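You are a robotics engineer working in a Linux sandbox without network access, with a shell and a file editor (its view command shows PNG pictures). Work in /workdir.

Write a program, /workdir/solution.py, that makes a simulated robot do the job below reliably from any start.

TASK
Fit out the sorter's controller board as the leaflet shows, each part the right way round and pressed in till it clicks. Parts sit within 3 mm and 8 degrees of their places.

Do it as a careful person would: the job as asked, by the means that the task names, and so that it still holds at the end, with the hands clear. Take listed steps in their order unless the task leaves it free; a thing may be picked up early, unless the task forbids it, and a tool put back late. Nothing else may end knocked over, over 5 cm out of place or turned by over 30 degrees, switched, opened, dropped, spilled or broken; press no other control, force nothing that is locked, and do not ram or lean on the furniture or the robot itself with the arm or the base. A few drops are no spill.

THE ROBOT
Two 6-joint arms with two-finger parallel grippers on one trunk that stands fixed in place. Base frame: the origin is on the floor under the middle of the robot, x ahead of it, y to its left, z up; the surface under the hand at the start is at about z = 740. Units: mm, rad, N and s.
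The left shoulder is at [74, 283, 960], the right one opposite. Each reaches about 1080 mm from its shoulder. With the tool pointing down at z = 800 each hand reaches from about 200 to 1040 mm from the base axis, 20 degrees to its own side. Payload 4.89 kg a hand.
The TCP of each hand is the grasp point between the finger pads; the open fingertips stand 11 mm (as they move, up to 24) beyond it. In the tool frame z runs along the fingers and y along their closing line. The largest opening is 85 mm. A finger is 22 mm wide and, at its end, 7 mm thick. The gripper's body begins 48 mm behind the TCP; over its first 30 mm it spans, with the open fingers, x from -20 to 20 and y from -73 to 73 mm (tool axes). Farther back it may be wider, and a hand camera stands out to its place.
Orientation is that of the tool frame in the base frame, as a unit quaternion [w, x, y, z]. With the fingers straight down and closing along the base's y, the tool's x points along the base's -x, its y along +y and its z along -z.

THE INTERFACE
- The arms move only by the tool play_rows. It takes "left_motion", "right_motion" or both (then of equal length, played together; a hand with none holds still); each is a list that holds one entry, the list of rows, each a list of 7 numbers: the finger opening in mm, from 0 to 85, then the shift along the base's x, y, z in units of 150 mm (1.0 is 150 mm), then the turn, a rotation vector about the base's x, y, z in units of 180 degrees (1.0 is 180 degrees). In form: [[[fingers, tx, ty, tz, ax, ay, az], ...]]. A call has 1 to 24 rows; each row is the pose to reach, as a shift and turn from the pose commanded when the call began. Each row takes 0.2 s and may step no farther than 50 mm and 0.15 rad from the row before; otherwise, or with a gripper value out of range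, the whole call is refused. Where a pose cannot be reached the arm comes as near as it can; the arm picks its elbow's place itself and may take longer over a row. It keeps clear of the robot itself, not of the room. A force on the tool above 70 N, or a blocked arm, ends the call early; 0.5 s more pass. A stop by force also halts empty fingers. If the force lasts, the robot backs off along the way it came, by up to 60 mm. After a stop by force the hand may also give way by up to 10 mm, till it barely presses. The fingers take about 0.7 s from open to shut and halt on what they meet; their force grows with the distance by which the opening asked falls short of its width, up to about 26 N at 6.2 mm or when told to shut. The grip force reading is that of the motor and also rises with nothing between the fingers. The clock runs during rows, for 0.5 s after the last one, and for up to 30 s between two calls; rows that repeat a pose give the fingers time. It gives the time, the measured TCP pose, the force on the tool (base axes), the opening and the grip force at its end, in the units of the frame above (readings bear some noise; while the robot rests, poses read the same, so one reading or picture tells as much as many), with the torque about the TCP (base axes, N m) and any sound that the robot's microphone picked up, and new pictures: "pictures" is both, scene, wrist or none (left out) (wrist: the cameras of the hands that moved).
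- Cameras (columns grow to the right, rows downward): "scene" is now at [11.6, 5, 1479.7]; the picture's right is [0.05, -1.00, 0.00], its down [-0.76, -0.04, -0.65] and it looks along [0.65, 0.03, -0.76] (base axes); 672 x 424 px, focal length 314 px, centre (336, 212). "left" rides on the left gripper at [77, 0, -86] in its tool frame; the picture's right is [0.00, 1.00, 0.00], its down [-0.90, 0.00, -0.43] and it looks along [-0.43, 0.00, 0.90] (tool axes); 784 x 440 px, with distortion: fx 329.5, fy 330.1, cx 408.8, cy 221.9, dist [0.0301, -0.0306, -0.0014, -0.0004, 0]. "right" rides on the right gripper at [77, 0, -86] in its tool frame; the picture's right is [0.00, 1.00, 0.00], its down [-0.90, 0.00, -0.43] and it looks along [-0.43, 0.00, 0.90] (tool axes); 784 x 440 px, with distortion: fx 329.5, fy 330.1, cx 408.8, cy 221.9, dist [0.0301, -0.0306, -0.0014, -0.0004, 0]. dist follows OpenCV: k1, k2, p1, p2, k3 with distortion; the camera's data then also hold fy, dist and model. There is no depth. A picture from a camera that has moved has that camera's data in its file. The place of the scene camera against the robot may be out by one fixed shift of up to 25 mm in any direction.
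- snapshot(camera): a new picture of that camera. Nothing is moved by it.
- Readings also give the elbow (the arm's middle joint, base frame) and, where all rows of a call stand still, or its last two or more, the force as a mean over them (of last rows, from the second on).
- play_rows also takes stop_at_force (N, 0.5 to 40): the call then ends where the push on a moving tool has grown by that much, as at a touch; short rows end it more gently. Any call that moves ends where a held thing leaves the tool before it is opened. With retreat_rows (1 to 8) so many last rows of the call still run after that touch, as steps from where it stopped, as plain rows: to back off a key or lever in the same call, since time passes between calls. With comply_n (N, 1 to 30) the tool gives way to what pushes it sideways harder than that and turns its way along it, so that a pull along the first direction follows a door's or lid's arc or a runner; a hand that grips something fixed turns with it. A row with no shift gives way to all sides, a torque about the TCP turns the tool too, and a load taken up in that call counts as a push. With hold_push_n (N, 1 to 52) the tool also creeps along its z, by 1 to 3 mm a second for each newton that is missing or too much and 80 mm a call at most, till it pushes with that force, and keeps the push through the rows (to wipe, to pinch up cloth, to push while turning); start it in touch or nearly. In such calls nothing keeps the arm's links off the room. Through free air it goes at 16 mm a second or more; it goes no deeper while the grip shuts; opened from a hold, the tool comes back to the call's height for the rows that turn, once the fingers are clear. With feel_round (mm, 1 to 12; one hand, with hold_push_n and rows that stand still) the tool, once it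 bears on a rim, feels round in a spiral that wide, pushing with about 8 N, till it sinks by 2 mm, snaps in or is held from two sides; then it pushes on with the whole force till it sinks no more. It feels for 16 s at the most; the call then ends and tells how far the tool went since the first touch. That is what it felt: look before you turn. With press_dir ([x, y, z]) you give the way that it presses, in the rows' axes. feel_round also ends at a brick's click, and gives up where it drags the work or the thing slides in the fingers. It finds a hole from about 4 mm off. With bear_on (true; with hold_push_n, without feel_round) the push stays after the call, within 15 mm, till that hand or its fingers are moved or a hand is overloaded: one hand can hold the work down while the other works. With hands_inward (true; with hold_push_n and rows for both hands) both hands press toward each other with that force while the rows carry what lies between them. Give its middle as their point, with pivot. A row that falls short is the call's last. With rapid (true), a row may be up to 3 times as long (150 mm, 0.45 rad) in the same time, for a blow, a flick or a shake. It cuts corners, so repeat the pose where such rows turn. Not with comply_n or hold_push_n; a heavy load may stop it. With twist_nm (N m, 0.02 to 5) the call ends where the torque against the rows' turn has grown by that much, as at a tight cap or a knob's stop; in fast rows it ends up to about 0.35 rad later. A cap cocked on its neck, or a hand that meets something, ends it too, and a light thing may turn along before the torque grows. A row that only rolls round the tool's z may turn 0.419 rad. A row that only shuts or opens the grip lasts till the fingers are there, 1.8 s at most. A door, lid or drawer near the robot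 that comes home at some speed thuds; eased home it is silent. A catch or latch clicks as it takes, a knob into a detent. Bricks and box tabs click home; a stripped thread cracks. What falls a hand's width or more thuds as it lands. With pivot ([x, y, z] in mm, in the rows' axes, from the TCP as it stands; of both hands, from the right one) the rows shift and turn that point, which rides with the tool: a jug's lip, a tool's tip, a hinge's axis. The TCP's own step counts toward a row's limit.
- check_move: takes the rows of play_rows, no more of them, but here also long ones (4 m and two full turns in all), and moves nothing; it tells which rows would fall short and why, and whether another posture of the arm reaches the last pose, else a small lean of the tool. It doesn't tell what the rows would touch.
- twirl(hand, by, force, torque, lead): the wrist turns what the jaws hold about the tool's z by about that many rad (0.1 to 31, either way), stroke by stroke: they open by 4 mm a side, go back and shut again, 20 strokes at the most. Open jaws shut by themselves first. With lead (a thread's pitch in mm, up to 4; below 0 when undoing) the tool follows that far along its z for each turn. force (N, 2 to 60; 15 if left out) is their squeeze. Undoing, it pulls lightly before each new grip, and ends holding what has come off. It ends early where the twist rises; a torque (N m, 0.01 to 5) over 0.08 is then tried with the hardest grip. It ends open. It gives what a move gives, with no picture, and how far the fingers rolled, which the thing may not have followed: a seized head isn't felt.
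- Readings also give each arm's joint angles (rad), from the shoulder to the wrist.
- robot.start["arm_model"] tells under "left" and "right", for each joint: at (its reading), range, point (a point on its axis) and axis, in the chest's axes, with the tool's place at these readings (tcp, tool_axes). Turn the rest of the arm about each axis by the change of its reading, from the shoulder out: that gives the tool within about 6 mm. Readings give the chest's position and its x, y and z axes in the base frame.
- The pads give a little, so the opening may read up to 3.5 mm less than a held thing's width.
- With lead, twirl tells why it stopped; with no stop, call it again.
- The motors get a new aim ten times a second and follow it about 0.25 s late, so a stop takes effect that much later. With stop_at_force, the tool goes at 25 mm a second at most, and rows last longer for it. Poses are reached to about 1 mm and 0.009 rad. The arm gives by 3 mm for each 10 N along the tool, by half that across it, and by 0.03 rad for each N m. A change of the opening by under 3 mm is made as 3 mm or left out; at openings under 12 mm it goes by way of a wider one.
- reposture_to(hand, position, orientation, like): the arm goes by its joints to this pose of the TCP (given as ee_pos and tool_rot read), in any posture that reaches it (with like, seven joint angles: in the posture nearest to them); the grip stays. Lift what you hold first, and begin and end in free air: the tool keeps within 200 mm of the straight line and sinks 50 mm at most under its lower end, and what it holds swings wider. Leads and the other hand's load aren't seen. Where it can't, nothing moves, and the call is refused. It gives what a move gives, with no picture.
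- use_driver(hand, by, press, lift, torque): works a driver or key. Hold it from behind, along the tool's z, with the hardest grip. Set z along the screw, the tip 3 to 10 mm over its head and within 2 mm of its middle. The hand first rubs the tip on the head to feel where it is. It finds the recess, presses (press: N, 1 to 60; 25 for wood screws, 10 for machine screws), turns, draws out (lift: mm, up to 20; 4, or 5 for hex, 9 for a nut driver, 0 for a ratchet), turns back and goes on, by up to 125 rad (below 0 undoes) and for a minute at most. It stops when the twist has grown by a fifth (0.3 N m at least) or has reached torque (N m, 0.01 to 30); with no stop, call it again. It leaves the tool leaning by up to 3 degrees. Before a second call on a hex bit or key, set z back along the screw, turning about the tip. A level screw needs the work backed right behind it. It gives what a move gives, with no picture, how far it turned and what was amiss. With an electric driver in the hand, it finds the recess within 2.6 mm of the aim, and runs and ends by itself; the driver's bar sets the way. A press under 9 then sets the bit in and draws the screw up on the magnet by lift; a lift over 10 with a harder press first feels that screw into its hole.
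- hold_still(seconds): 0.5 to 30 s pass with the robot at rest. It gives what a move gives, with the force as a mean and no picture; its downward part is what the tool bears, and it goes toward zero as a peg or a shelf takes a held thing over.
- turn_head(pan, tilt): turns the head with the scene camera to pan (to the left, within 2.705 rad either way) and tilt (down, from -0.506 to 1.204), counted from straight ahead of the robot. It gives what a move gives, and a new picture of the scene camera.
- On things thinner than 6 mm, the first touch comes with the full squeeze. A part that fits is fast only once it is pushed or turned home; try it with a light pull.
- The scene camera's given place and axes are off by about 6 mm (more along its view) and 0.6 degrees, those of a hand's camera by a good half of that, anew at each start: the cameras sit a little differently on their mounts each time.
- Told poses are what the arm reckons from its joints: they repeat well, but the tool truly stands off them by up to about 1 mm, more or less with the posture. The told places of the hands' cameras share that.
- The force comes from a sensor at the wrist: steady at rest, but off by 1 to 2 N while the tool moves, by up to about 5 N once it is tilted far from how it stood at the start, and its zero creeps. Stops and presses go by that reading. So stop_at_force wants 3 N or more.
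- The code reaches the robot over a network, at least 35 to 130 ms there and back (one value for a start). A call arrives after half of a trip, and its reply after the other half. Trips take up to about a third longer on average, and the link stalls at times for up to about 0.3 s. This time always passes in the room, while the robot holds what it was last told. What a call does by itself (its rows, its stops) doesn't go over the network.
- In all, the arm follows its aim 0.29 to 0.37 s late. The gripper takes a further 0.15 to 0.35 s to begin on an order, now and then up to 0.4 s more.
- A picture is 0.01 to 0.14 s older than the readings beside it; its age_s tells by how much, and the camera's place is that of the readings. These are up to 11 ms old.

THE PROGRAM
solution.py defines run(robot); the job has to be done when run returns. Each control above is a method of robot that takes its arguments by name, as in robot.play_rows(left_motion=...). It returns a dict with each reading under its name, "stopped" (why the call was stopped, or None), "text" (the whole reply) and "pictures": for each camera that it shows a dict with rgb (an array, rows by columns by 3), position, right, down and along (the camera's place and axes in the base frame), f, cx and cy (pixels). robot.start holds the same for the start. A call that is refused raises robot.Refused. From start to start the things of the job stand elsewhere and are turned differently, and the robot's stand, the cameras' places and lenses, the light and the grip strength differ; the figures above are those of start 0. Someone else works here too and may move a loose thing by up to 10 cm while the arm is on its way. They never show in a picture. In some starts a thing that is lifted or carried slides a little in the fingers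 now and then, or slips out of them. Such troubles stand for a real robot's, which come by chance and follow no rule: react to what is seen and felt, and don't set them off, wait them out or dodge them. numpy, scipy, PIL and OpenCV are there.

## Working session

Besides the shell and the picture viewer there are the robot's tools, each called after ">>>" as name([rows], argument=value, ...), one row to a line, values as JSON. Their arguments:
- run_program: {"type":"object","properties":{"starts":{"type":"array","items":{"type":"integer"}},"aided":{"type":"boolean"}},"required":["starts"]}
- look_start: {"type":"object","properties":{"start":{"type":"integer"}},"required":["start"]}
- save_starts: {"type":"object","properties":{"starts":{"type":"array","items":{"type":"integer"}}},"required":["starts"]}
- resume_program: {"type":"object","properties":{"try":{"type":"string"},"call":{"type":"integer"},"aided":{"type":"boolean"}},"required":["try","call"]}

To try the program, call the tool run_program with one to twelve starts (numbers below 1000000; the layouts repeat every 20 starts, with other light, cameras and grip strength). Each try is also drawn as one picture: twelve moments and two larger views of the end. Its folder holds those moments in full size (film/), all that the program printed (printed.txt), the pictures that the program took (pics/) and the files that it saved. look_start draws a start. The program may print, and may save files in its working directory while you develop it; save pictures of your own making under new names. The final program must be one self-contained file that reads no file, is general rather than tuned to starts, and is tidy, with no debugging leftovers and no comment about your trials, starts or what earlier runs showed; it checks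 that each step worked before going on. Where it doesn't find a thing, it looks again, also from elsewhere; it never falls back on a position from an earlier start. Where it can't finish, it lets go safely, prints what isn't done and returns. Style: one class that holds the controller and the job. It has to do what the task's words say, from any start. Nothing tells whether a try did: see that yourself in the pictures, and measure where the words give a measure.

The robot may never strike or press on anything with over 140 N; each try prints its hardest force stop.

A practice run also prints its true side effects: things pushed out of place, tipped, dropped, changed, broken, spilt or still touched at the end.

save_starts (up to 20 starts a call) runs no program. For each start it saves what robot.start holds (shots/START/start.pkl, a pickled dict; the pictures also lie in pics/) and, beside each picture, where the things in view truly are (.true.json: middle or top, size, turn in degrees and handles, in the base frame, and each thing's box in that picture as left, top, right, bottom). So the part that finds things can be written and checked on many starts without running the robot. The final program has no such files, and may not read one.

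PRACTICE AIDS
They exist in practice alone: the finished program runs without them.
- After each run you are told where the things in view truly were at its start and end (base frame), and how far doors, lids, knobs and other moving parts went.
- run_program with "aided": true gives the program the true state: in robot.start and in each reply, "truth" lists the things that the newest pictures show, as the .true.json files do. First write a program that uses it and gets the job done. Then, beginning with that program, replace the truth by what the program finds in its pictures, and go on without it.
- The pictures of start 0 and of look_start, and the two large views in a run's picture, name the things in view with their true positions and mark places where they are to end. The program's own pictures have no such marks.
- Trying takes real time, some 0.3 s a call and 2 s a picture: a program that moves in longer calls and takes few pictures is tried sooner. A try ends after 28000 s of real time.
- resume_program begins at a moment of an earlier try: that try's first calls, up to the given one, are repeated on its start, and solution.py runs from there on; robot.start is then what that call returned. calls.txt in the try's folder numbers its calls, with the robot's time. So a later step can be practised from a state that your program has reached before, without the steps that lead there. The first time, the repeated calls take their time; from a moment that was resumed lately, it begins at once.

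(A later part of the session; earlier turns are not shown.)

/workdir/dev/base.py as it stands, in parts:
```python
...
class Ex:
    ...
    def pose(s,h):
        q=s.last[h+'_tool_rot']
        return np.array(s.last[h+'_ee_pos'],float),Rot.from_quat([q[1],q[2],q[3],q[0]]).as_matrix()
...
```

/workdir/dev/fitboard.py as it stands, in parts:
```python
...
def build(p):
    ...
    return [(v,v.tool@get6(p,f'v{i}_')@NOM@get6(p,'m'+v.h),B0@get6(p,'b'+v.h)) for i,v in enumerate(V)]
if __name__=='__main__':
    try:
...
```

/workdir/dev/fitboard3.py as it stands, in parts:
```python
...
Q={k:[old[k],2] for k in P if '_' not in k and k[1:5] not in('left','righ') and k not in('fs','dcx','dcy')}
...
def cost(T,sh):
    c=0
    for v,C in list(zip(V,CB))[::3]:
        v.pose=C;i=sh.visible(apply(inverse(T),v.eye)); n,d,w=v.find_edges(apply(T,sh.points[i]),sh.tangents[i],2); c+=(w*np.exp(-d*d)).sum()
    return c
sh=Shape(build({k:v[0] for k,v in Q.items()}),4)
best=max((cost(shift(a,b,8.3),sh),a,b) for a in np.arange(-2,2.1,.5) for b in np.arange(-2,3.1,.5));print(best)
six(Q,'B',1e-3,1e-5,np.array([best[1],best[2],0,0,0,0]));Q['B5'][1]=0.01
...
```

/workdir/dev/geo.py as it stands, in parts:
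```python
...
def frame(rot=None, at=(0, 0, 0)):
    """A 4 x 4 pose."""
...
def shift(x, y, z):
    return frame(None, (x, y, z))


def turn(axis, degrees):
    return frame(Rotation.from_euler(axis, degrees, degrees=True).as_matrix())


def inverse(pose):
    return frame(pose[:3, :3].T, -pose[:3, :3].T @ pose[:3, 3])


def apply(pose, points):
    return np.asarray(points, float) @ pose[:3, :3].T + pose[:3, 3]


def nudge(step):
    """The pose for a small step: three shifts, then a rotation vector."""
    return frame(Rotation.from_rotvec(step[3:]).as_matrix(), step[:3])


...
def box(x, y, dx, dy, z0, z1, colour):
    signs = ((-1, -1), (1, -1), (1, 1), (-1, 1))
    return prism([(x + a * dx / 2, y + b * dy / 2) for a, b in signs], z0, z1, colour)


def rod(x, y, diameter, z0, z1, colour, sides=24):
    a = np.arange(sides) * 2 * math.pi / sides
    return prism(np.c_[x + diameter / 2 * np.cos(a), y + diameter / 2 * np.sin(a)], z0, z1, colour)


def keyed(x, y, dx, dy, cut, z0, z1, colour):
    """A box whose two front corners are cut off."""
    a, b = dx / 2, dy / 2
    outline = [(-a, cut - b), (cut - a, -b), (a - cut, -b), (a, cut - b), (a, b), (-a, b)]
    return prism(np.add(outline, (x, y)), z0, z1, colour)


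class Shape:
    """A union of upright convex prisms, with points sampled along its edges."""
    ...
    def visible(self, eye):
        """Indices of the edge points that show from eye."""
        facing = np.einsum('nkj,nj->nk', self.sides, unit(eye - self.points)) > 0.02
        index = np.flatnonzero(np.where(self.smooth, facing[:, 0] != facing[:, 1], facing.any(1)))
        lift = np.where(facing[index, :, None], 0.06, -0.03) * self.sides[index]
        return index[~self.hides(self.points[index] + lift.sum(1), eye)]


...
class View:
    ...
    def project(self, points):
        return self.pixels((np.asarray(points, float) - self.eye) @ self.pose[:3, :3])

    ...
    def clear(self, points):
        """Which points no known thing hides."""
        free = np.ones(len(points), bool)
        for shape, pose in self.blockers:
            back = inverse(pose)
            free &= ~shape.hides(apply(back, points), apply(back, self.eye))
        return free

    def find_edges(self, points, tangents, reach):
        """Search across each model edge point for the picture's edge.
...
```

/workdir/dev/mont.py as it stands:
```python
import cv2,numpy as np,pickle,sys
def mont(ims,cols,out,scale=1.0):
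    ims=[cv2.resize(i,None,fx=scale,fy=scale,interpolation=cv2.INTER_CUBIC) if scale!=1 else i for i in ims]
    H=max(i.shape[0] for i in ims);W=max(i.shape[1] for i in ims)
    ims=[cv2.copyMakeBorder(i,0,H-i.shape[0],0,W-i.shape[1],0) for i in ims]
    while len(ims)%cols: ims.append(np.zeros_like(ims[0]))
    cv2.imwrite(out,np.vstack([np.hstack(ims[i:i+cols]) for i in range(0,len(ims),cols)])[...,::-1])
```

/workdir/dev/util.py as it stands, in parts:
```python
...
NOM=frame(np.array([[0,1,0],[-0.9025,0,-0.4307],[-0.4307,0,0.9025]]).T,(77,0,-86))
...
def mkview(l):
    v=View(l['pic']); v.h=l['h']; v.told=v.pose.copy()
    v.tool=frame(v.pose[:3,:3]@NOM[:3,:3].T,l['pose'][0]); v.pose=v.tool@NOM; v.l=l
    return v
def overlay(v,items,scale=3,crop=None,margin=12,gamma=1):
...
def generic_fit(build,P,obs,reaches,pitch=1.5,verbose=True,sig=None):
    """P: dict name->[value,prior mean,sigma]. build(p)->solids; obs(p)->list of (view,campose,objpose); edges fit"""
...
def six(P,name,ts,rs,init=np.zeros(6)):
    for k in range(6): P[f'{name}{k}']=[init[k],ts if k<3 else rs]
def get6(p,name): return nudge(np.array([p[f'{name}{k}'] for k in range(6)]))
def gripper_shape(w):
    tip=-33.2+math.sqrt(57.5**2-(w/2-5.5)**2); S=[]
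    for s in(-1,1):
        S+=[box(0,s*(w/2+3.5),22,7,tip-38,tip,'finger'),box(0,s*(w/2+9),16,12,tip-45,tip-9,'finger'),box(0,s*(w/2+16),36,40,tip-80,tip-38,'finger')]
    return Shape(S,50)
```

View /workdir/pics/a.png

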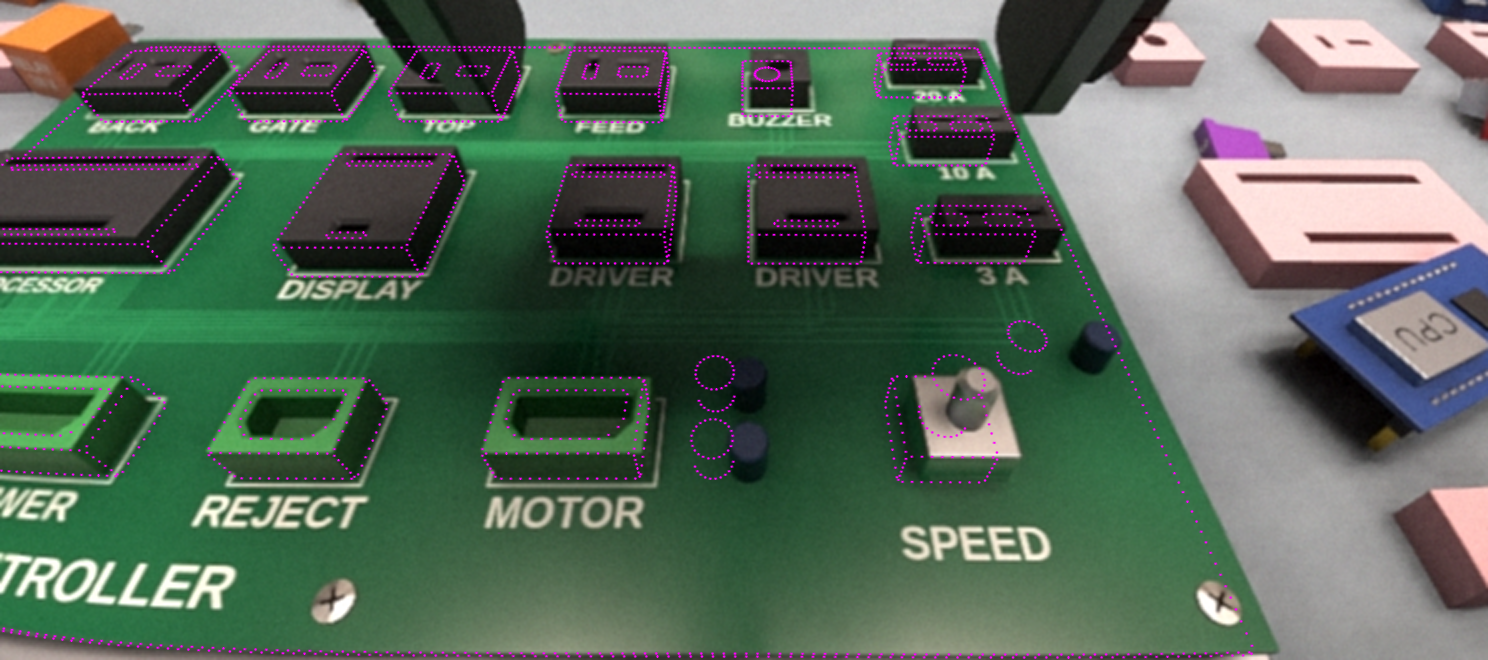

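```bash
cd /workdir/dev; python - <<'E'
import re
s=open('fitboard3.py').read()
s=s.replace("""sh=Shape(build({k:v[0] for k,v in Q.items()}),4)
best=max((cost(shift(a,b,8.3),sh),a,b) for a in np.arange(-2,2.1,.5) for b in np.arange(-2,3.1,.5));print(best)""",
"""print(np.round(x[30:72].reshape(-1,2),1).tolist())
R=[]
for sc in(1.02,1.03,1.04,1.05,1.06):
    sh=Shape(build({k:v[0]*sc for k,v in Q.items()}),5)
    R.append(max((cost(shift(a,b,8.6),sh),a,b,sc) for a in np.arange(-1,3.1,1) for b in np.arange(-2,3.1,1)));print(R[-1])
best=max(R)
for k in Q: Q[k][0]*=best[3]""")
open('fitboard3.py','w').write(s)
E
time python fitboard3.py
```

```text
[[-2.2, 1.1], [-1.4, 1.1], [-0.5, 1.1], [0.4, 1.0], [1.3, 1.0], [2.4, 1.5], [2.4, 0.6], [2.6, -0.1], [-2.0, -0.1], [-1.6, -0.2], [-0.4, -0.1], [0.7, -0.1], [1.6, -0.2], [-2.2, -1.2], [-1.2, -1.1], [-0.1, -1.1], [0.8, -1.0], [2.1, -1.1], [-1.9, -1.4], [-1.2, -1.4], [-0.5, -1.3]]
(np.float64(2521.884994187775), np.float64(3.0), np.float64(2.0), 1.02)
(np.float64(3312.487837399795), np.float64(2.0), np.float64(2.0), 1.03)
(np.float64(3922.94352996425), np.float64(1.0), np.float64(2.0), 1.04)
(np.float64(3964.270644153217), np.float64(1.0), np.float64(2.0), 1.05)
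(np.float64(3226.240359810115), np.float64(1.0), np.float64(2.0), 1.06)
reach 3 n 46762 med 0.384
reach 3 n 47511 med 0.372
reach 3 n 47694 med 0.376
reach 2 n 45534 med 0.346
reach 2 n 45400 med 0.343
reach 2 n 45510 med 0.342
reach 1.5 n 43172 med 0.318
reach 1.5 n 43188 med 0.317
{'r0x': -104.83, 'r0y': 51.6, 'r1x': -62.86, 'r1y': 51.55, 'r2x': -20.89, 'r2y': 51.56, 'r3x': 21.08, 'r3y': 51.55, 'bzx': 65.02, 'bzy': 51.55, 'f0x': 109.05, 'f0y': 59.62, 'f1x': 108.99, 'f1y': 27.63, 'f2x': 109.04, 'f2y': -4.37, 'cpux': -90.82, 'cpuy': 1.64, 'disx': -22.86, 'disy': 1.61, 'd0x': 29.07, 'd0y': 1.62, 'd1x': 71.04, 'd1y': 1.64, 'p0x': -104.78, 'p0y': -50.3, 'p1x': -60.81, 'p1y': -50.29, 'p2x': -14.88, 'p2y': -50.27, 'p3x': 29.08, 'p3y': -50.29, 'potx': 91.03, 'poty': -50.28, 'H': 8.74, 'rw': 25.9, 'rh': 21.9, 'bw': 15.89, 'fw': 23.76, 'fh': 9.89, 'cw': 51.85, 'ch': 27.9, 'dw': 25.89, 'dh': 29.87, 'vw': 24.88, 'vh': 22.88, 'p0w': 19.18, 'p1w': 29.36, 'p3w': 24.23, 'ph': 12.85, 'potw': 13.73, 'potz': 0.04, 'shz': 9.08, 'shd': 5.94, 'BX': -0.5, 'BY': -1.05, 'BW': 263.35, 'BH': 161.03, 'BT': 1.68, 's1x': -5.96, 's1w': 3.06, 's1h': 7.57, 's2x': 5.03, 's2w': 7.93, 's2h': 2.93, 'bd': 6.66, 'fsx': 5.5, 'fsw': 6.91, 'fsh': 2.9, 'cy': 9.94, 'c1': 45.63, 'c2': 35.68, 'csh': 3.42, 'dy': 10.9, 'ds1': 19.57, 'ds2': 7.59, 'vy': 7.38, 'vs1': 19.61, 'vs2': 13.77, 'wall': 2.26, 'cut': 2.66, 'k0x': 53.79, 'k0y': -41.85, 'k1x': 53.77, 'k1y': -53.28, 'k2x': 113.03, 'k2y': -34.15, 'kd': 5.95, 'kz': -3.11, 'B0': 1.0, 'B1': 2.0, 'B2': -0.0, 'B3': 0.0, 'B4': 0.0, 'B5': -0.0002}
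real	0m19.333s
user	0m33.465s
sys	0m0.639s
```

```bash
cd /workdir/dev; cat >> util.py <<'E'
M0={'left':nudge(np.array([-0.1462,0.072,-8.0744,0.0021,0.002,0.0003])),'right':nudge(np.array([1.6137,2.0347,3.5602,-0.0038,0.0021,0.0003]))}
def cal0(l):
    v=mkview(l); v.pose=v.tool@NOM@M0[v.h]; return v
def ortho(v,B,z,x0,x1,y0,y1,res):
    X,Y=np.meshgrid(np.arange(x0,x1,res),np.arange(y1,y0,-res)); P=apply(B,np.stack([X,Y,0*X+z],-1))
    uv=v.project(P).astype(np.float32); im=cv2.remap(v.rgb,uv,None,cv2.INTER_CUBIC)
    q=(P-v.eye)@v.pose[:3,:3]; im[np.hypot(q[...,0],q[...,1])>1.5*q[...,2]]=0
    return im
def ticks(im,x0,x1,y0,y1,res,st=20):
    for v in range(int(np.ceil(x0/st))*st,int(x1),st):
        u=int((v-x0)/res); cv2.line(im,(u,0),(u,8),(255,255,0)); cv2.putText(im,str(v),(u-14,20),0,.38,(255,255,0))
    for v in range(int(np.ceil(y0/st))*st,int(y1),st):
        u=int((y1-v)/res); cv2.line(im,(0,u),(8,u),(255,255,0)); cv2.putText(im,str(v),(10,u+4),0,.38,(255,255,0))
    return im
E
python - <<'E'
from util import *
d=pickle.load(open('../shots/0/start.pkl','rb'))
B=shift(647.1,59.7,770)@turn('z',-90)
ims=[]
for h,(x0,x1) in(('left',(-400,-100)),('right',(100,400))):
    v=cal0(dict(h=h,pic=d['pictures'][h],pose=(np.array(d[h+'_ee_pos']),)))
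    ims.append(ticks(ortho(v,B,-13,x0,x1,-140,190,0.4),x0,x1,-140,190,0.4))
mont(ims,2,'../pics/a.png')
E
```

```text
(no output)
```

View /workdir/pics/a.png

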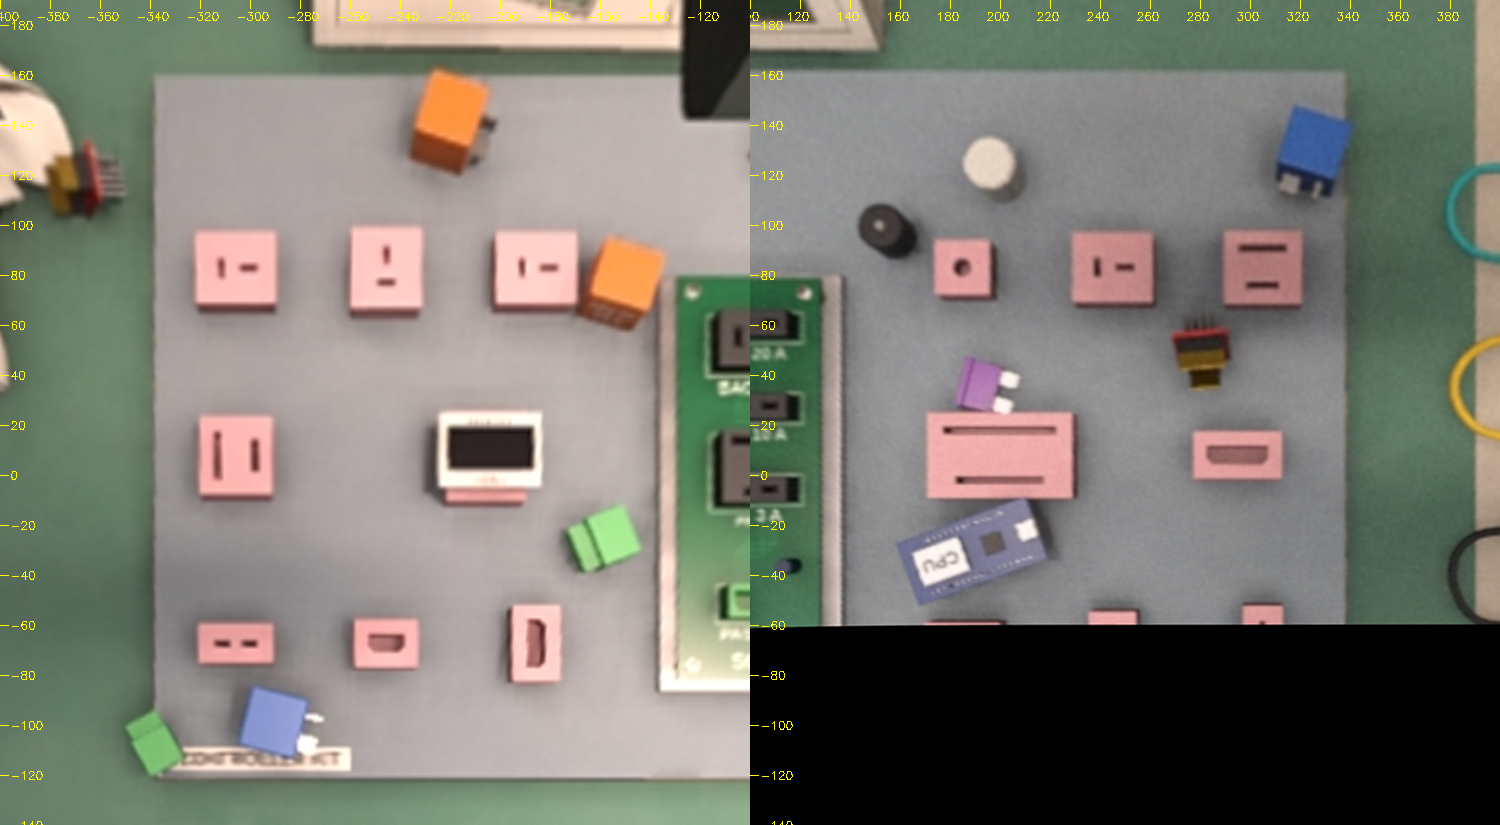

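```bash
cd /workdir/dev; cat > fitboard4.py <<'E'
from util import *
L=pickle.load(open('../runs/003_start0/log.pkl','rb'))[10:22]+pickle.load(open('../runs/004_start0/log.pkl','rb'))[:16]
V=[mkview(l) for l in L]; G=gripper_shape(85)
for v in V: v.blockers=[(G,v.tool)]
CB,x=pickle.load(open('ba1.pkl','rb'))
Q={k:[v,2] for k,v in dict(H=9,pw=260,ph=160,pt=1.6,mw=268,mh=168,mz=-11,mat=-22,matw=690,math=290,maty=25,hz=-13,g=6.5,shz=11,shd=6,kz=-3,cx=0,cy=0).items()}
SO={'relay':(26,22),'buz':(16,16),'fuse':(24,10),'cpu':(52,28),'dis':(26,30),'drv':(25,23),'ps':(19.4,13),'pm':(24.4,13),'pl':(29.4,13)}
SK=[('relay',-105,52),('relay',-63,52),('relay',-21,52),('relay',21,52),('buz',65,52),('fuse',109,60),('fuse',109,28),('fuse',109,-4),('cpu',-91,2),('dis',-23,2),('drv',29,2),('drv',71,2),('ps',-105,-50),('pl',-61,-50),('ps',-15,-50),('pm',29,-50)]
HO=[('relay',-305,85,0),('relay',-245,85,1),('relay',-185,85,0),('drv',-305,10,1),('dis',-205,10,0),('fuse',-305,-65,0),('ps',-245,-65,0),('pm',-185,-65,1),('buz',185,85,0),('relay',245,85,0),('drv',305,85,0),('cpu',200,10,0),('pl',295,10,0),('fuse',185,-65,0),('ps',245,-65,1),('fuse',305,-65,1)]
for i in range(len(HO)): Q[f'hx{i}']=[HO[i][1],2];Q[f'hy{i}']=[HO[i][2],2]
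def build(p):
    H=-p['H']
    S=[box(p['cx'],p['cy'],p['pw'],p['ph'],H-p['pt'],H,'pcb'),box(p['cx'],p['cy'],p['mw'],p['mh'],p['mat'],p['mz'],'m'),box(0,p['maty'],p['matw'],p['math'],p['mat']-8,p['mat'],'m')]
    S+=[box(x,y,*SO[k],H,0,'k') for k,x,y in SK]+[box(91,-50,14,14,H,0,'m'),rod(91,-50,p['shd'],0,p['shz'],'m')]
    S+=[box(p[f'hx{i}'],p[f'hy{i}'],*(np.array(SO[k])[::-1 if r else 1]+p['g']),p['mat'],p['hz'],'p') for i,(k,x,y,r) in enumerate(HO)]
    return S
six(Q,'B',1,0.003,np.array([1.1,1.6,8.8,0,0,0]))
def ob(p): return [(v,C,get6(p,'B')) for v,C in zip(V,CB)]
for r in([4,3,3,2],[2,2,1.5,1.5]):
    p,s=generic_fit(build,Q,ob,r,pitch=2)
    for k in p:Q[k][0]=p[k]
print({k:round(float(v),4 if k[0]=='B' else 2) for k,v in p.items()})
sh=Shape(build(p),1.5);O=ob(p)
mont([overlay(V[i],[(sh,O[i][2])],2,crop=(40,0,784,330)) for i in(26,12)],1,'../pics/a.png')
E
time python fitboard4.py
```

```text
reach 4 n 62382 med 0.306
reach 3 n 61008 med 0.295
reach 3 n 60463 med 0.296
reach 2 n 58201 med 0.277
reach 2 n 58145 med 0.277
reach 2 n 58159 med 0.277
reach 1.5 n 56798 med 0.268
reach 1.5 n 56794 med 0.267
{'H': 8.81, 'pw': 259.82, 'ph': 159.78, 'pt': 1.9, 'mw': 268.18, 'mh': 167.79, 'mz': -11.38, 'mat': -21.69, 'matw': 687.02, 'math': 287.54, 'maty': 24.95, 'hz': -11.95, 'g': 5.99, 'shz': 11.45, 'shd': 5.47, 'kz': -3.0, 'cx': -1.0, 'cy': -0.0, 'hx0': -305.91, 'hy0': 84.89, 'hx1': -245.79, 'hy1': 84.95, 'hx2': -186.04, 'hy2': 84.94, 'hx3': -305.71, 'hy3': 9.97, 'hx4': -205.94, 'hy4': 10.0, 'hx5': -305.9, 'hy5': -65.04, 'hx6': -246.0, 'hy6': -64.98, 'hx7': -185.97, 'hy7': -65.0, 'hx8': 183.96, 'hy8': 85.0, 'hx9': 243.99, 'hy9': 85.04, 'hx10': 304.09, 'hy10': 85.14, 'hx11': 199.0, 'hy11': 10.04, 'hx12': 294.08, 'hy12': 10.09, 'hx13': 184.06, 'hy13': -64.95, 'hx14':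 244.13, 'hy14': -65.01, 'hx15': 304.04, 'hy15': -64.82, 'B0': 1.1125, 'B1': 1.6508, 'B2': 8.6544, 'B3': 0.0007, 'B4': 0.0001, 'B5': -0.0003}
real	0m10.150s
user	0m17.261s
sys	0m0.275s
```

View /workdir/pics/a.png

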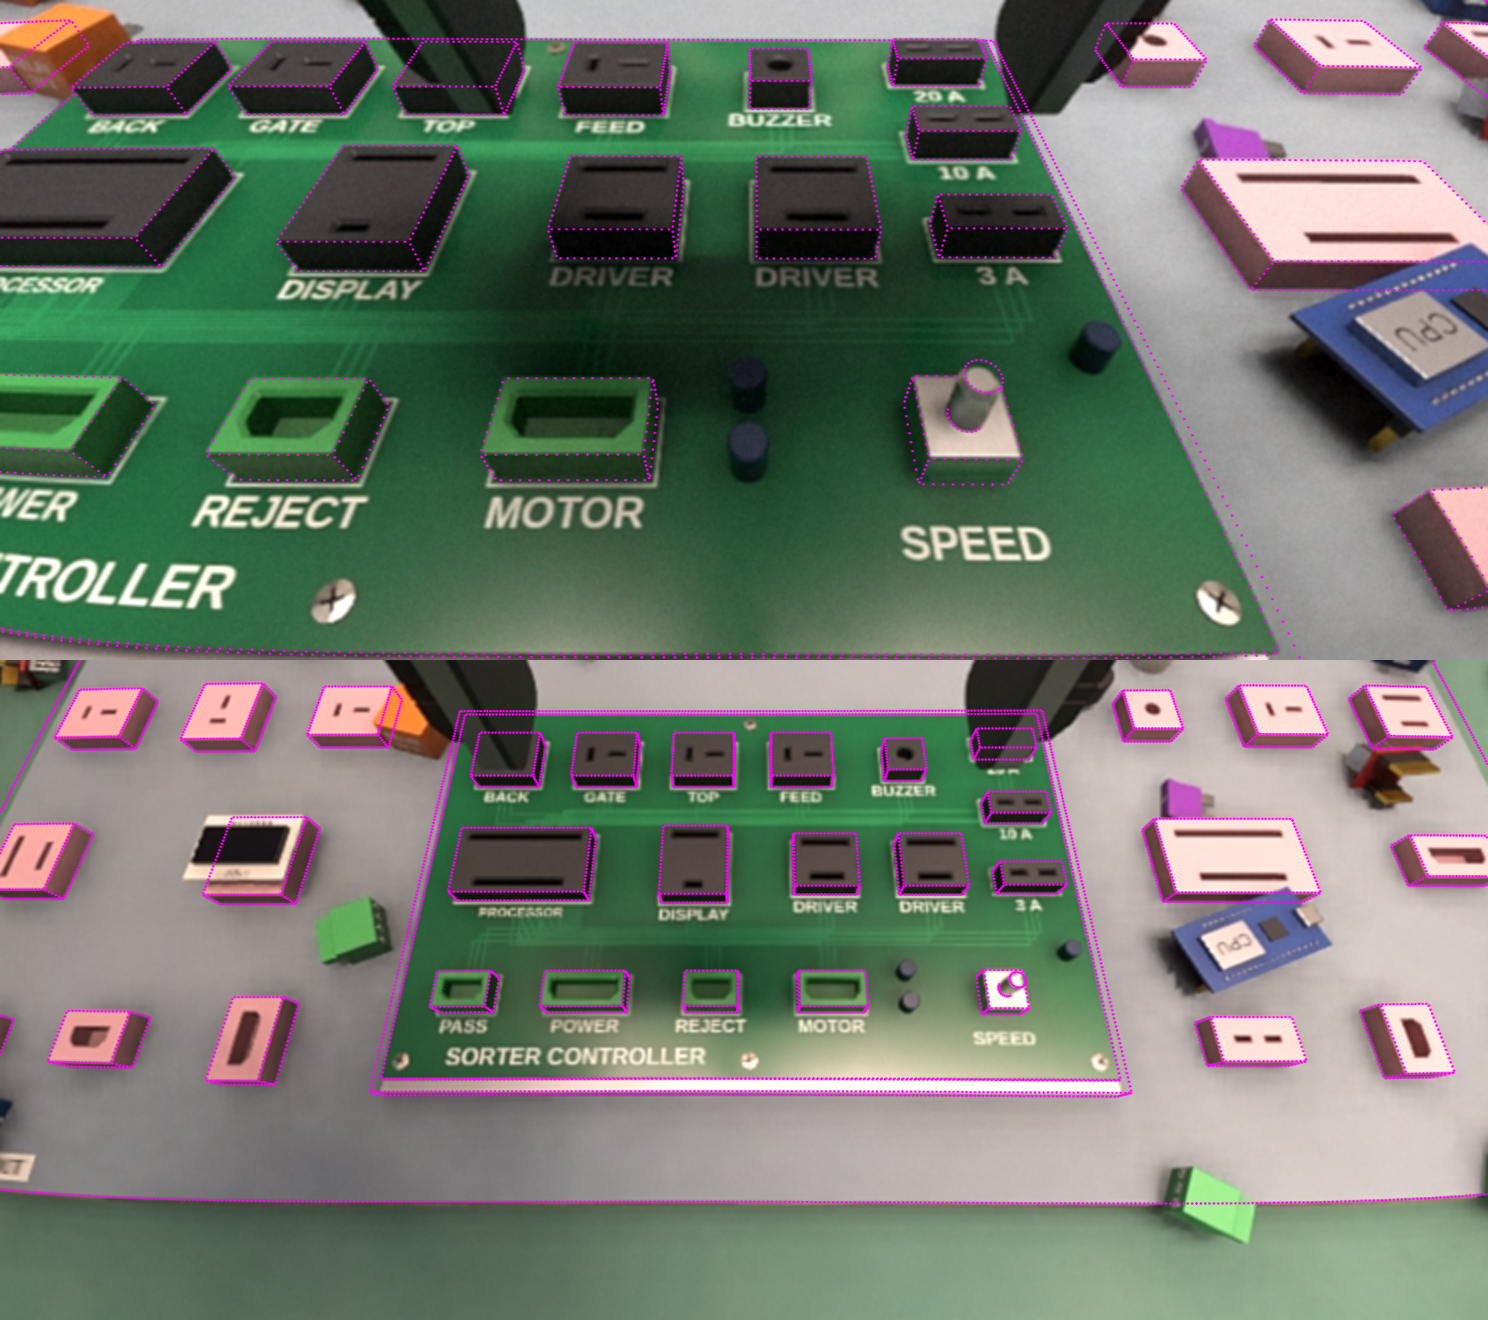

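```bash
cd /workdir/dev
cat > pv.py <<'E'
from util import *
L=pickle.load(open('../runs/004_start0/log.pkl','rb'))
T={l['tag']:l for l in L}
def toolof(l,h):
    r=l['read'];q=r[h+'_tool_rot'];return frame(Rotation.from_quat([q[1],q[2],q[3],q[0]]).as_matrix(),r[h+'_ee_pos'])
def other(h): return 'left' if h=='right' else 'right'
if __name__=='__main__':
  import sys
  ims=[]
  for n in sys.argv[1:]:
    for r in (-90,0,90,45):
        l=T['%s_%d'%(n,r)];v=cal0(l);A=toolof(l,other(l['h']))
        e=apply(inverse(A),v.eye);a=math.degrees(math.atan2(e[1],e[0])); a=round(a/45)*45
        F=A@turn('z',a)@frame(np.array([[0,1,0],[0,0,1],[1,0,0]]).T)
        w=32 if n in('cpu','display') else 21
        res=2*w/380
        im=ortho(v,F,0,-w,w,42-w*1.6,42,res); im=(255*(im/255.)**.6).astype(np.uint8)
        im=ticks(im,-w,w,42-w*1.6,42,res,5); cv2.putText(im,'%s az%d'%(n,a),(250,im.shape[0]-8),0,.45,(0,255,255)); ims.append(im)
  mont(ims,4,'../pics/a.png')
E
python pv.py relay fuse plugm driver cpu display
```

```text
(no output)
```

View /workdir/pics/a.png

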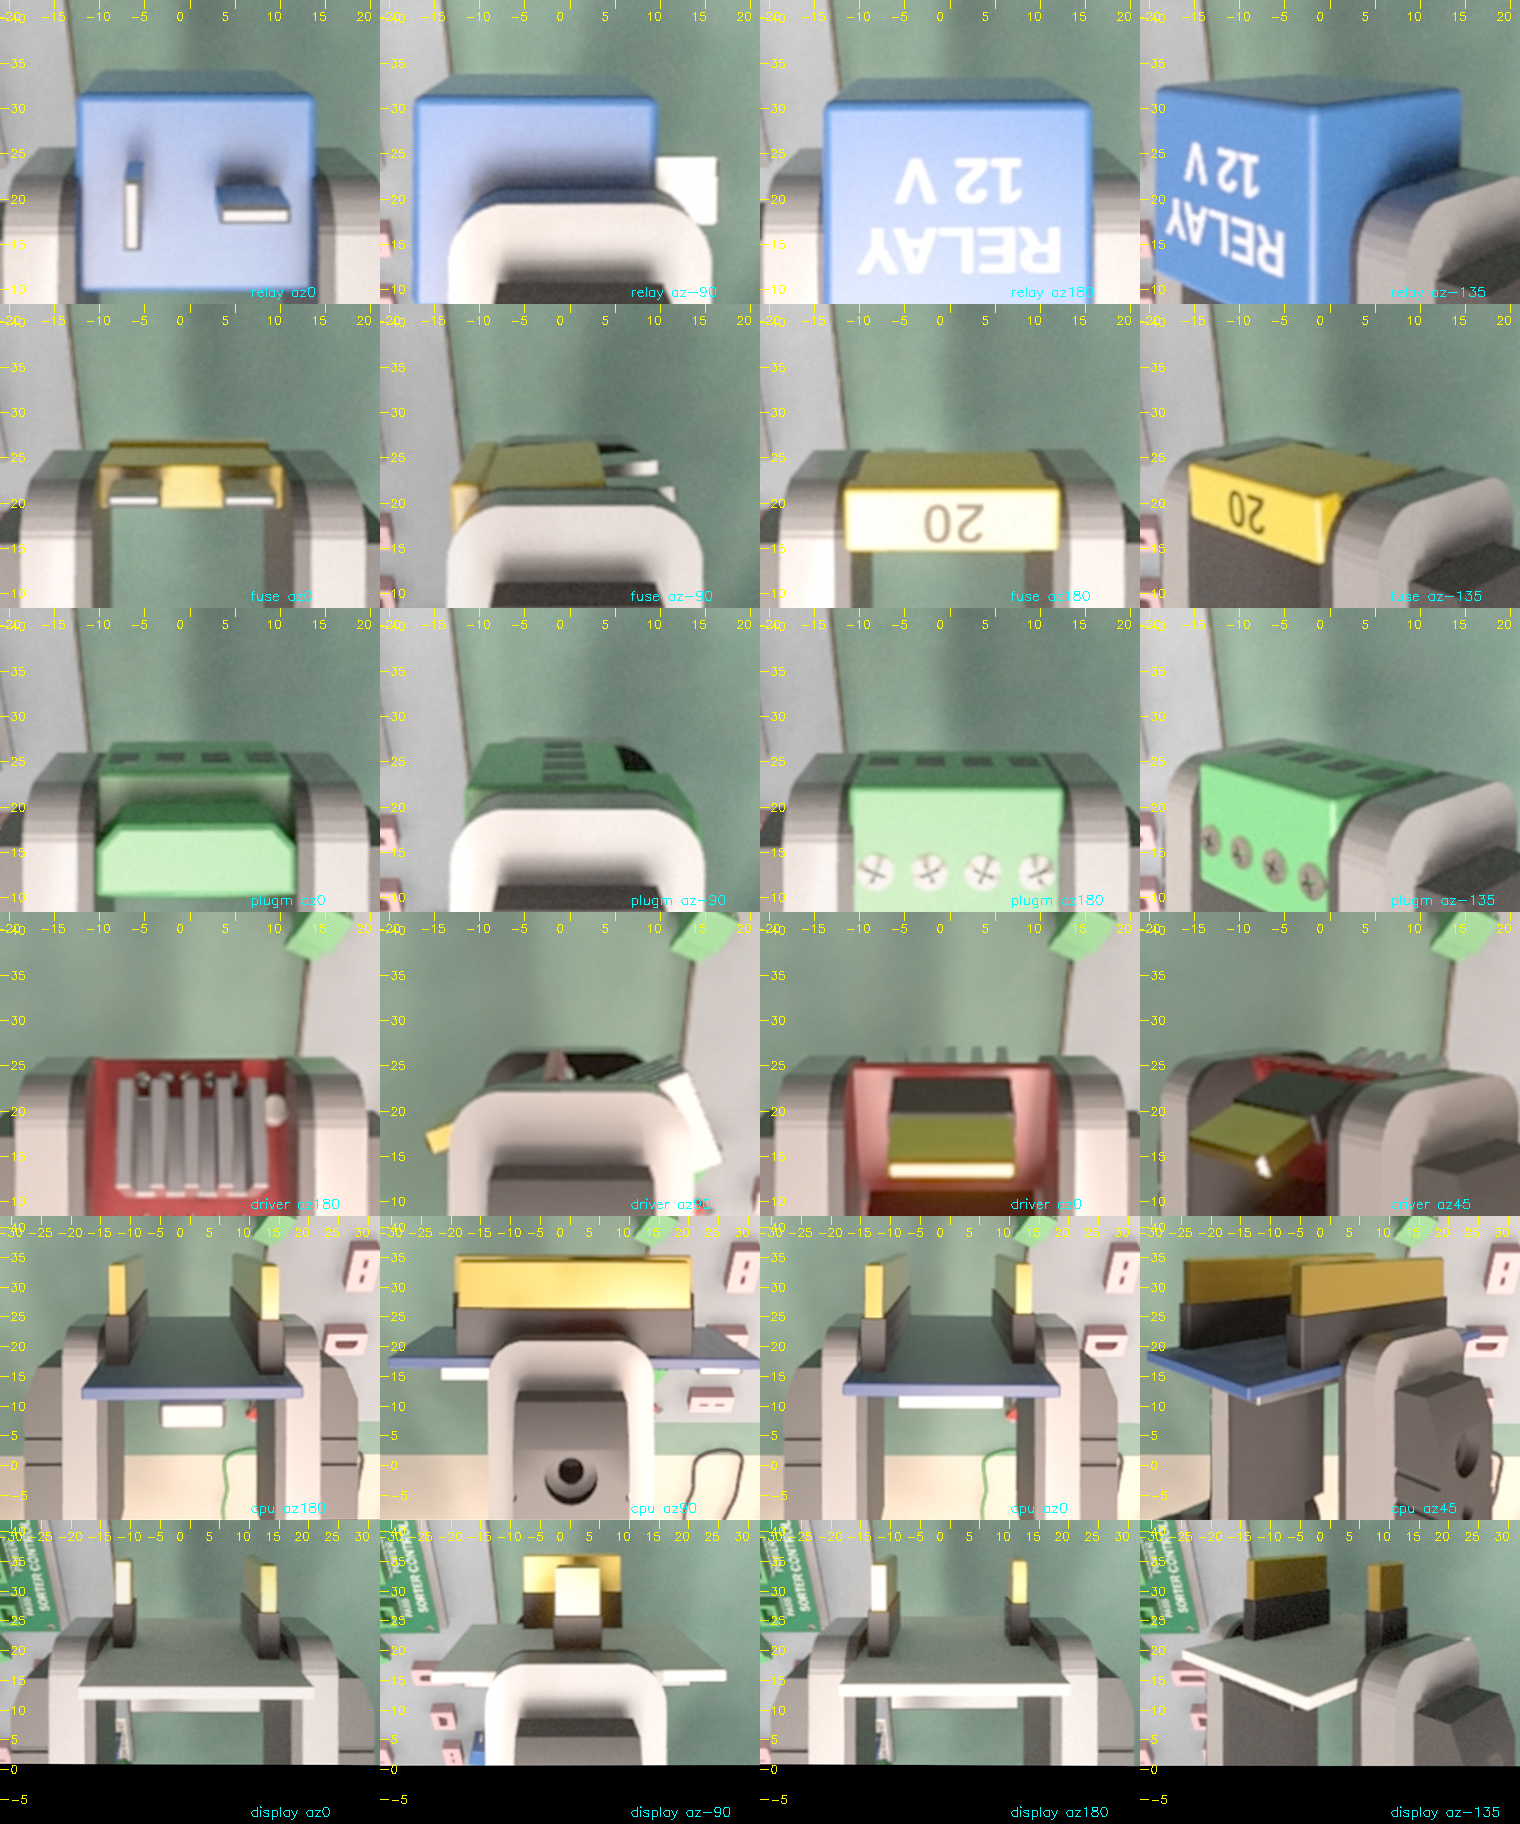

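```bash
cd /workdir/dev; cat > fitparts.py <<'E'
from pv import *
import sys
def relay(p): return [box(0,0,p['w'],p['d'],0,p['h'],'c'),box(p['x1'],0,p['t'],p['w1'],-p['L'],0,'m'),box(p['x2'],0,p['w2'],p['t'],-p['L'],0,'m')]
def fuse(p): return [box(0,0,p['w'],p['d'],0,p['h'],'c'),box(0,0,p['rw'],p['rd'],p['h'],p['h2'],'c')]+[box(s*p['x'],0,p['bw'],p['t'],-p['L'],0,'m') for s in(-1,1)]
def plug(n): return lambda p:[box(0,p['y'],p['w'],p['d'],0,p['h'],'c'),keyed(0,0,p['nw'],p['nd'],p['cut'],-p['L'],0,'c')]+[box((i-(n-1)/2)*p['pitch'],p['y']-p['d']/2+.1,p['hw'],.25,p['z0'],p['z1'],'k') for i in range(n)]+[rod((i-(n-1)/2)*p['pitch'],p['sy'],p['sd'],p['h']-.1,p['h']+.15,'m',12) for i in range(n)]
def pins(p): return [box(0,p['py'],p['l1'],p['t'],-p['L'],0,'g'),box(0,-p['py'],p['l2'],p['t'],-p['L'],0,'g'),box(0,p['py'],p['l1']+p['e'],p['ht'],0,p['hh'],'k'),box(0,-p['py'],p['l2']+p['e'],p['ht'],0,p['hh'],'k'),box(0,p['cy'],p['w'],p['d'],p['hh'],p['pt'],'c')]
def driver(p): return pins(p)+[box(p['fx']+i*p['fp'],p['fy'],p['fw'],p['fd'],p['bz'],p['top'],'m') for i in range(-2,3)]+[box(p['fx'],p['fy'],4*p['fp']+p['fw'],p['fd'],p['pt'],p['bz'],'m')]
def cpu(p): return pins(p)+[box(p['sx'],0,p['sw'],p['sd'],p['pt'],p['sz'],'m'),box(p['ux'],0,p['uw'],p['ud'],p['pt'],p['uz'],'m'),box(p['kx'],0,p['kw'],p['kw'],p['pt'],p['kz'],'k')]
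def display(p): return pins(p)+[box(0,p['sy'],p['sw'],p['sd'],p['pt'],p['sz'],'k')]
def buzzer(p): return [rod(0,0,p['d'],0,p['h'],'k'),rod(0,0,p['pd'],-p['L'],0,'g')]
def knob(p): return [rod(0,0,p['d'],0,p['h'],'w')]
LY=frame(np.array([[0,1,0],[0,0,-1],[-1,0,0]]).T) # pins to +x tool
UP=frame(np.array([[1,0,0],[0,-1,0],[0,0,-1]]).T)
PN=dict(L=7,t=1.8,e=.6,ht=2.8,cy=0)
D=dict(relay=(relay,dict(w=24,d=20,h=23,x1=-6,x2=5,t=1.2,w1=6,w2=6.3,L=7),shift(8,0,22)@LY),
 fuse=(fuse,dict(w=19,d=4.6,h=12.5,h2=15,rw=20,rd=6,x=5.5,bw=5.2,t=1.2,L=7),shift(3.5,0,22.5)@turn('y',-4)@LY),
 plugm=(plug(4),dict(y=-1,w=20.3,d=13,h=16,nw=18.8,nd=7.6,cut=2.2,L=7,pitch=5.08,hw=3.2,z0=6,z1=10.5,sy=2,sd=3.4),shift(4,0,17)@LY),
 plugl=(plug(5),dict(y=-1,w=25.4,d=13,h=16,nw=23.8,nd=7.6,cut=2.2,L=7,pitch=5.08,hw=3.2,z0=6,z1=10.5,sy=2,sd=3.4),shift(4,0,17)@LY),
 driver=(driver,dict(PN,py=7.5,l1=18,l2=12,hh=7,w=22,d=20,pt=8.6,fx=0,fy=0,fp=3,fw=1.2,fd=11,bz=12,top=21),shift(6,0,12)@turn('y',22)@LY),
 cpu=(cpu,dict(PN,py=10,l1=44,l2=34,hh=7,w=54,d=26,pt=8.6,sx=12,sw=18,sd=15,sz=11,ux=-23,uw=7,ud=8,uz=12,kx=-8,kw=8,kz=9.6),shift(0,0,28)@UP),
 display=(display,dict(PN,py=11,l1=18,l2=6,hh=7,w=40,d=29,pt=8.6,sy=0,sw=34,sd=17,sz=10.6),shift(0,0,28.5)@UP),
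 buzzer=(buzzer,dict(d=17.5,h=13,pd=5,L=7),shift(0,0,29)@UP),
 knob=(knob,dict(d=20,h=16),shift(0,0,31.5)@UP))
out=[]
for n in sys.argv[1:]:
    build,init,T0=D[n]
    ls=[T['%s_%s'%(n,r)] for r in(-135,-90,-45,0,45,90,135,'own')]; V=[cal0(l) for l in ls]; hA=ls[-1]['h']
    A=[toolof(l,hA) for l in ls]; A[-1]=V[-1].tool; C=[v.pose.copy() for v in V]
    G=gripper_shape(ls[0]['read'][hA+'_width'])
    for v,a in zip(V,A): v.blockers=[(G,a)]
    sh=Shape(build(init),1.0)
    def score(T0):
        c=0
        for v,a in list(zip(V,A))[::2]:
            W=a@T0;i=sh.visible(apply(inverse(W),v.eye));w=apply(W,sh.points[i]);k=v.clear(w)
            _,d,wt=v.find_edges(w[k],sh.tangents[i][k]@W[:3,:3].T,3); c+=(wt*np.exp(-d*d/4)-.3).sum()
        return c
    c=max(((score(shift(a,0,b)@T0@turn('z',f)),a,b,f) for a in np.arange(-2.5,2.6,.5) for b in np.arange(-2,2.1,.5) for f in(0,180)))
    T0=shift(c[1],0,c[2])@T0@turn('z',c[3])
    Q={k:[v,.7] for k,v in init.items()}; six(Q,'P',2,0.05); six(Q,'X',1,0.002)
    for i in range(7): six(Q,f'v{i}_',.15,.002)
    def ob(p): return [(v,c,(a@get6(p,f'v{i}_') if i==7 and 0 else a)@T0@get6(p,'P')) if i==7 else (v,c@get6(p,'X')@get6(p,f'v{i}_'),a@T0@get6(p,'P')) for i,(v,c,a) in enumerate(zip(V,C,A))]
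    for r in([6,5,4,3],[3,2,2,2]):
        p,s=generic_fit(build,Q,ob,r,pitch=.6,verbose=False)
        for k in p:Q[k][0]=p[k]
    print(n,c,{k:round(float(v),2) for k,v in p.items() if '_' not in k})
    sh=Shape(build(p),.7);O=ob(p)
    for i in(0,1,3,5,7):
        cr=260 if n in('cpu','display') else 190
        if i==7: cr=cr*5//10
        out.append(cv2.resize(overlay(V[i],[(sh,O[i][2])],3,crop=cr,gamma=.6),(300,300),interpolation=cv2.INTER_AREA))
mont(out,5,'../pics/a.png')
E
time python fitparts.py relay fuse plugm driver cpu display; python fitparts.py plugl buzzer knob; python fitparts.py relay fuse plugm driver cpu display >/dev/null
```

```text
relay (np.float64(224.51206265769648), np.float64(-0.5), np.float64(0.5), 0) {'w': 23.43, 'd': 19.42, 'h': 22.39, 'x1': -5.77, 'x2': 5.47, 't': 1.31, 'w1': 6.14, 'w2': 6.47, 'L': 6.84, 'P0': -0.21, 'P1': -0.12, 'P2': 0.34, 'P3': 0.0, 'P4': 0.01, 'P5': -0.0, 'X0': 0.19, 'X1': 0.16, 'X2': 0.26, 'X3': 0.0, 'X4': 0.0, 'X5': 0.0}
fuse (np.float64(202.09308355496114), np.float64(0.0), np.float64(0.0), 180) {'w': 19.08, 'd': 4.28, 'h': 12.44, 'h2': 14.73, 'rw': 19.86, 'rd': 5.8, 'x': 5.5, 'bw': 5.19, 't': 1.41, 'L': 6.59, 'P0': -0.06, 'P1': 0.44, 'P2': 0.12, 'P3': 0.0, 'P4': -0.0, 'P5': 0.0, 'X0': -0.07, 'X1': -0.07, 'X2': 0.4, 'X3': -0.0, 'X4': -0.0, 'X5': 0.0}
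plugm (np.float64(158.3211359899211), np.float64(1.5), np.float64(0.5), 0) {'y': -1.34, 'w': 19.45, 'd': 12.7, 'h': 15.56, 'nw': 19.14, 'nd': 7.35, 'cut': 2.52, 'L': 7.06, 'pitch': 5.12, 'hw': 3.31, 'z0': 3.8, 'z1': 8.38, 'sy': 2.26, 'sd': 4.23, 'P0': 0.1, 'P1': -0.24, 'P2': 0.47, 'P3': -0.02, 'P4': -0.0, 'P5': -0.0, 'X0': 0.31, 'X1': 0.2, 'X2': -0.02, 'X3': 0.0, 'X4': 0.0, 'X5': -0.0}
driver (np.float64(283.40222959617074), np.float64(0.0), np.float64(1.5), 0) {'L': 6.43, 't': 2.21, 'e': 0.7, 'ht': 2.41, 'cy': 0.01, 'py': 7.46, 'l1': 17.93, 'l2': 11.95, 'hh': 7.24, 'w': 20.95, 'd': 19.52, 'pt': 8.56, 'fx': -0.02, 'fy': -0.2, 'fp': 3.12, 'fw': 1.33, 'fd': 10.85, 'bz': 11.23, 'top': 20.79, 'P0': 0.07, 'P1': 0.95, 'P2': -0.28, 'P3': -0.01, 'P4': 0.0, 'P5': 0.0, 'X0': 0.11, 'X1': -0.9, 'X2': 0.15, 'X3': 0.0, 'X4': 0.0, 'X5': 0.0}
cpu (np.float64(850.7477506227501), np.float64(-0.5), np.float64(0.0), 0) {'L': 6.62, 't': 2.19, 'e': 0.81, 'ht': 2.89, 'cy': -0.01, 'py': 9.97, 'l1': 43.94, 'l2': 33.91, 'hh': 7.15, 'w': 53.78, 'd': 25.83, 'pt': 8.51, 'sx': 11.45, 'sw': 19.0, 'sd': 14.15, 'sz': 11.89, 'ux': -23.51, 'uw': 7.08, 'ud': 8.05, 'uz': 11.69, 'kx': -8.82, 'kw': 7.74, 'kz': 10.08, 'P0': -0.14, 'P1': -0.19, 'P2': -0.0, 'P3': -0.01, 'P4': 0.0, 'P5': 0.0, 'X0': -0.18, 'X1': 0.3, 'X2': -0.3, 'X3': 0.0, 'X4': 0.0, 'X5': 0.0}
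display (np.float64(693.730301385377), np.float64(0.5), np.float64(0.0), 180) {'L': 6.68, 't': 2.19, 'e': 0.72, 'ht': 2.99, 'cy': 0.0, 'py': 11.13, 'l1': 18.18, 'l2': 6.06, 'hh': 7.16, 'w': 40.41, 'd': 29.24, 'pt': 8.7, 'sy': 0.1, 'sw': 34.36, 'sd': 16.87, 'sz': 10.12, 'P0': -0.09, 'P1': 0.03, 'P2': 0.83, 'P3': 0.0, 'P4': -0.01, 'P5': -0.0, 'X0': 0.11, 'X1': -0.71, 'X2': -0.49, 'X3': 0.0, 'X4': 0.0, 'X5': 0.0}
plugl (np.float64(95.91180382292465), np.float64(1.0), np.float64(0.0), 0) {'y': -1.47, 'w': 26.07, 'd': 13.05, 'h': 14.55, 'nw': 24.21, 'nd': 6.29, 'cut': 1.37, 'L': 6.74, 'pitch': 5.56, 'hw': 3.85, 'z0': 6.08, 'z1': 10.25, 'sy': 3.19, 'sd': 3.06, 'P0': -0.08, 'P1': 1.55, 'P2': 0.19, 'P3': 0.01, 'P4': -0.0, 'P5': 0.0, 'X0': -0.31, 'X1': -1.13, 'X2': 0.08, 'X3': -0.0, 'X4': -0.0, 'X5': 0.0}
buzzer (np.float64(117.06440603766835), np.float64(-0.5), np.float64(0.0), 180) {'d': 17.57, 'h': 12.51, 'pd': 5.1, 'L': 6.89, 'P0': 0.21, 'P1': 0.13, 'P2': -0.03, 'P3': 0.01, 'P4': 0.0, 'P5': -0.0, 'X0': -0.0, 'X1': -0.12, 'X2': 1.52, 'X3': 0.0, 'X4': -0.0, 'X5': 0.0}
knob (np.float64(100.61377179717158), np.float64(-0.5), np.float64(0.5), 180) {'d': 19.73, 'h': 16.28, 'P0': -0.23, 'P1': 0.25, 'P2': -0.15, 'P3': 0.02, 'P4': 0.0, 'P5': -0.0, 'X0': 0.55, 'X1': 0.48, 'X2': 1.09, 'X3': 0.0, 'X4': -0.0, 'X5': 0.0}
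real	0m12.712s
user	0m17.282s
sys	0m0.212s
```

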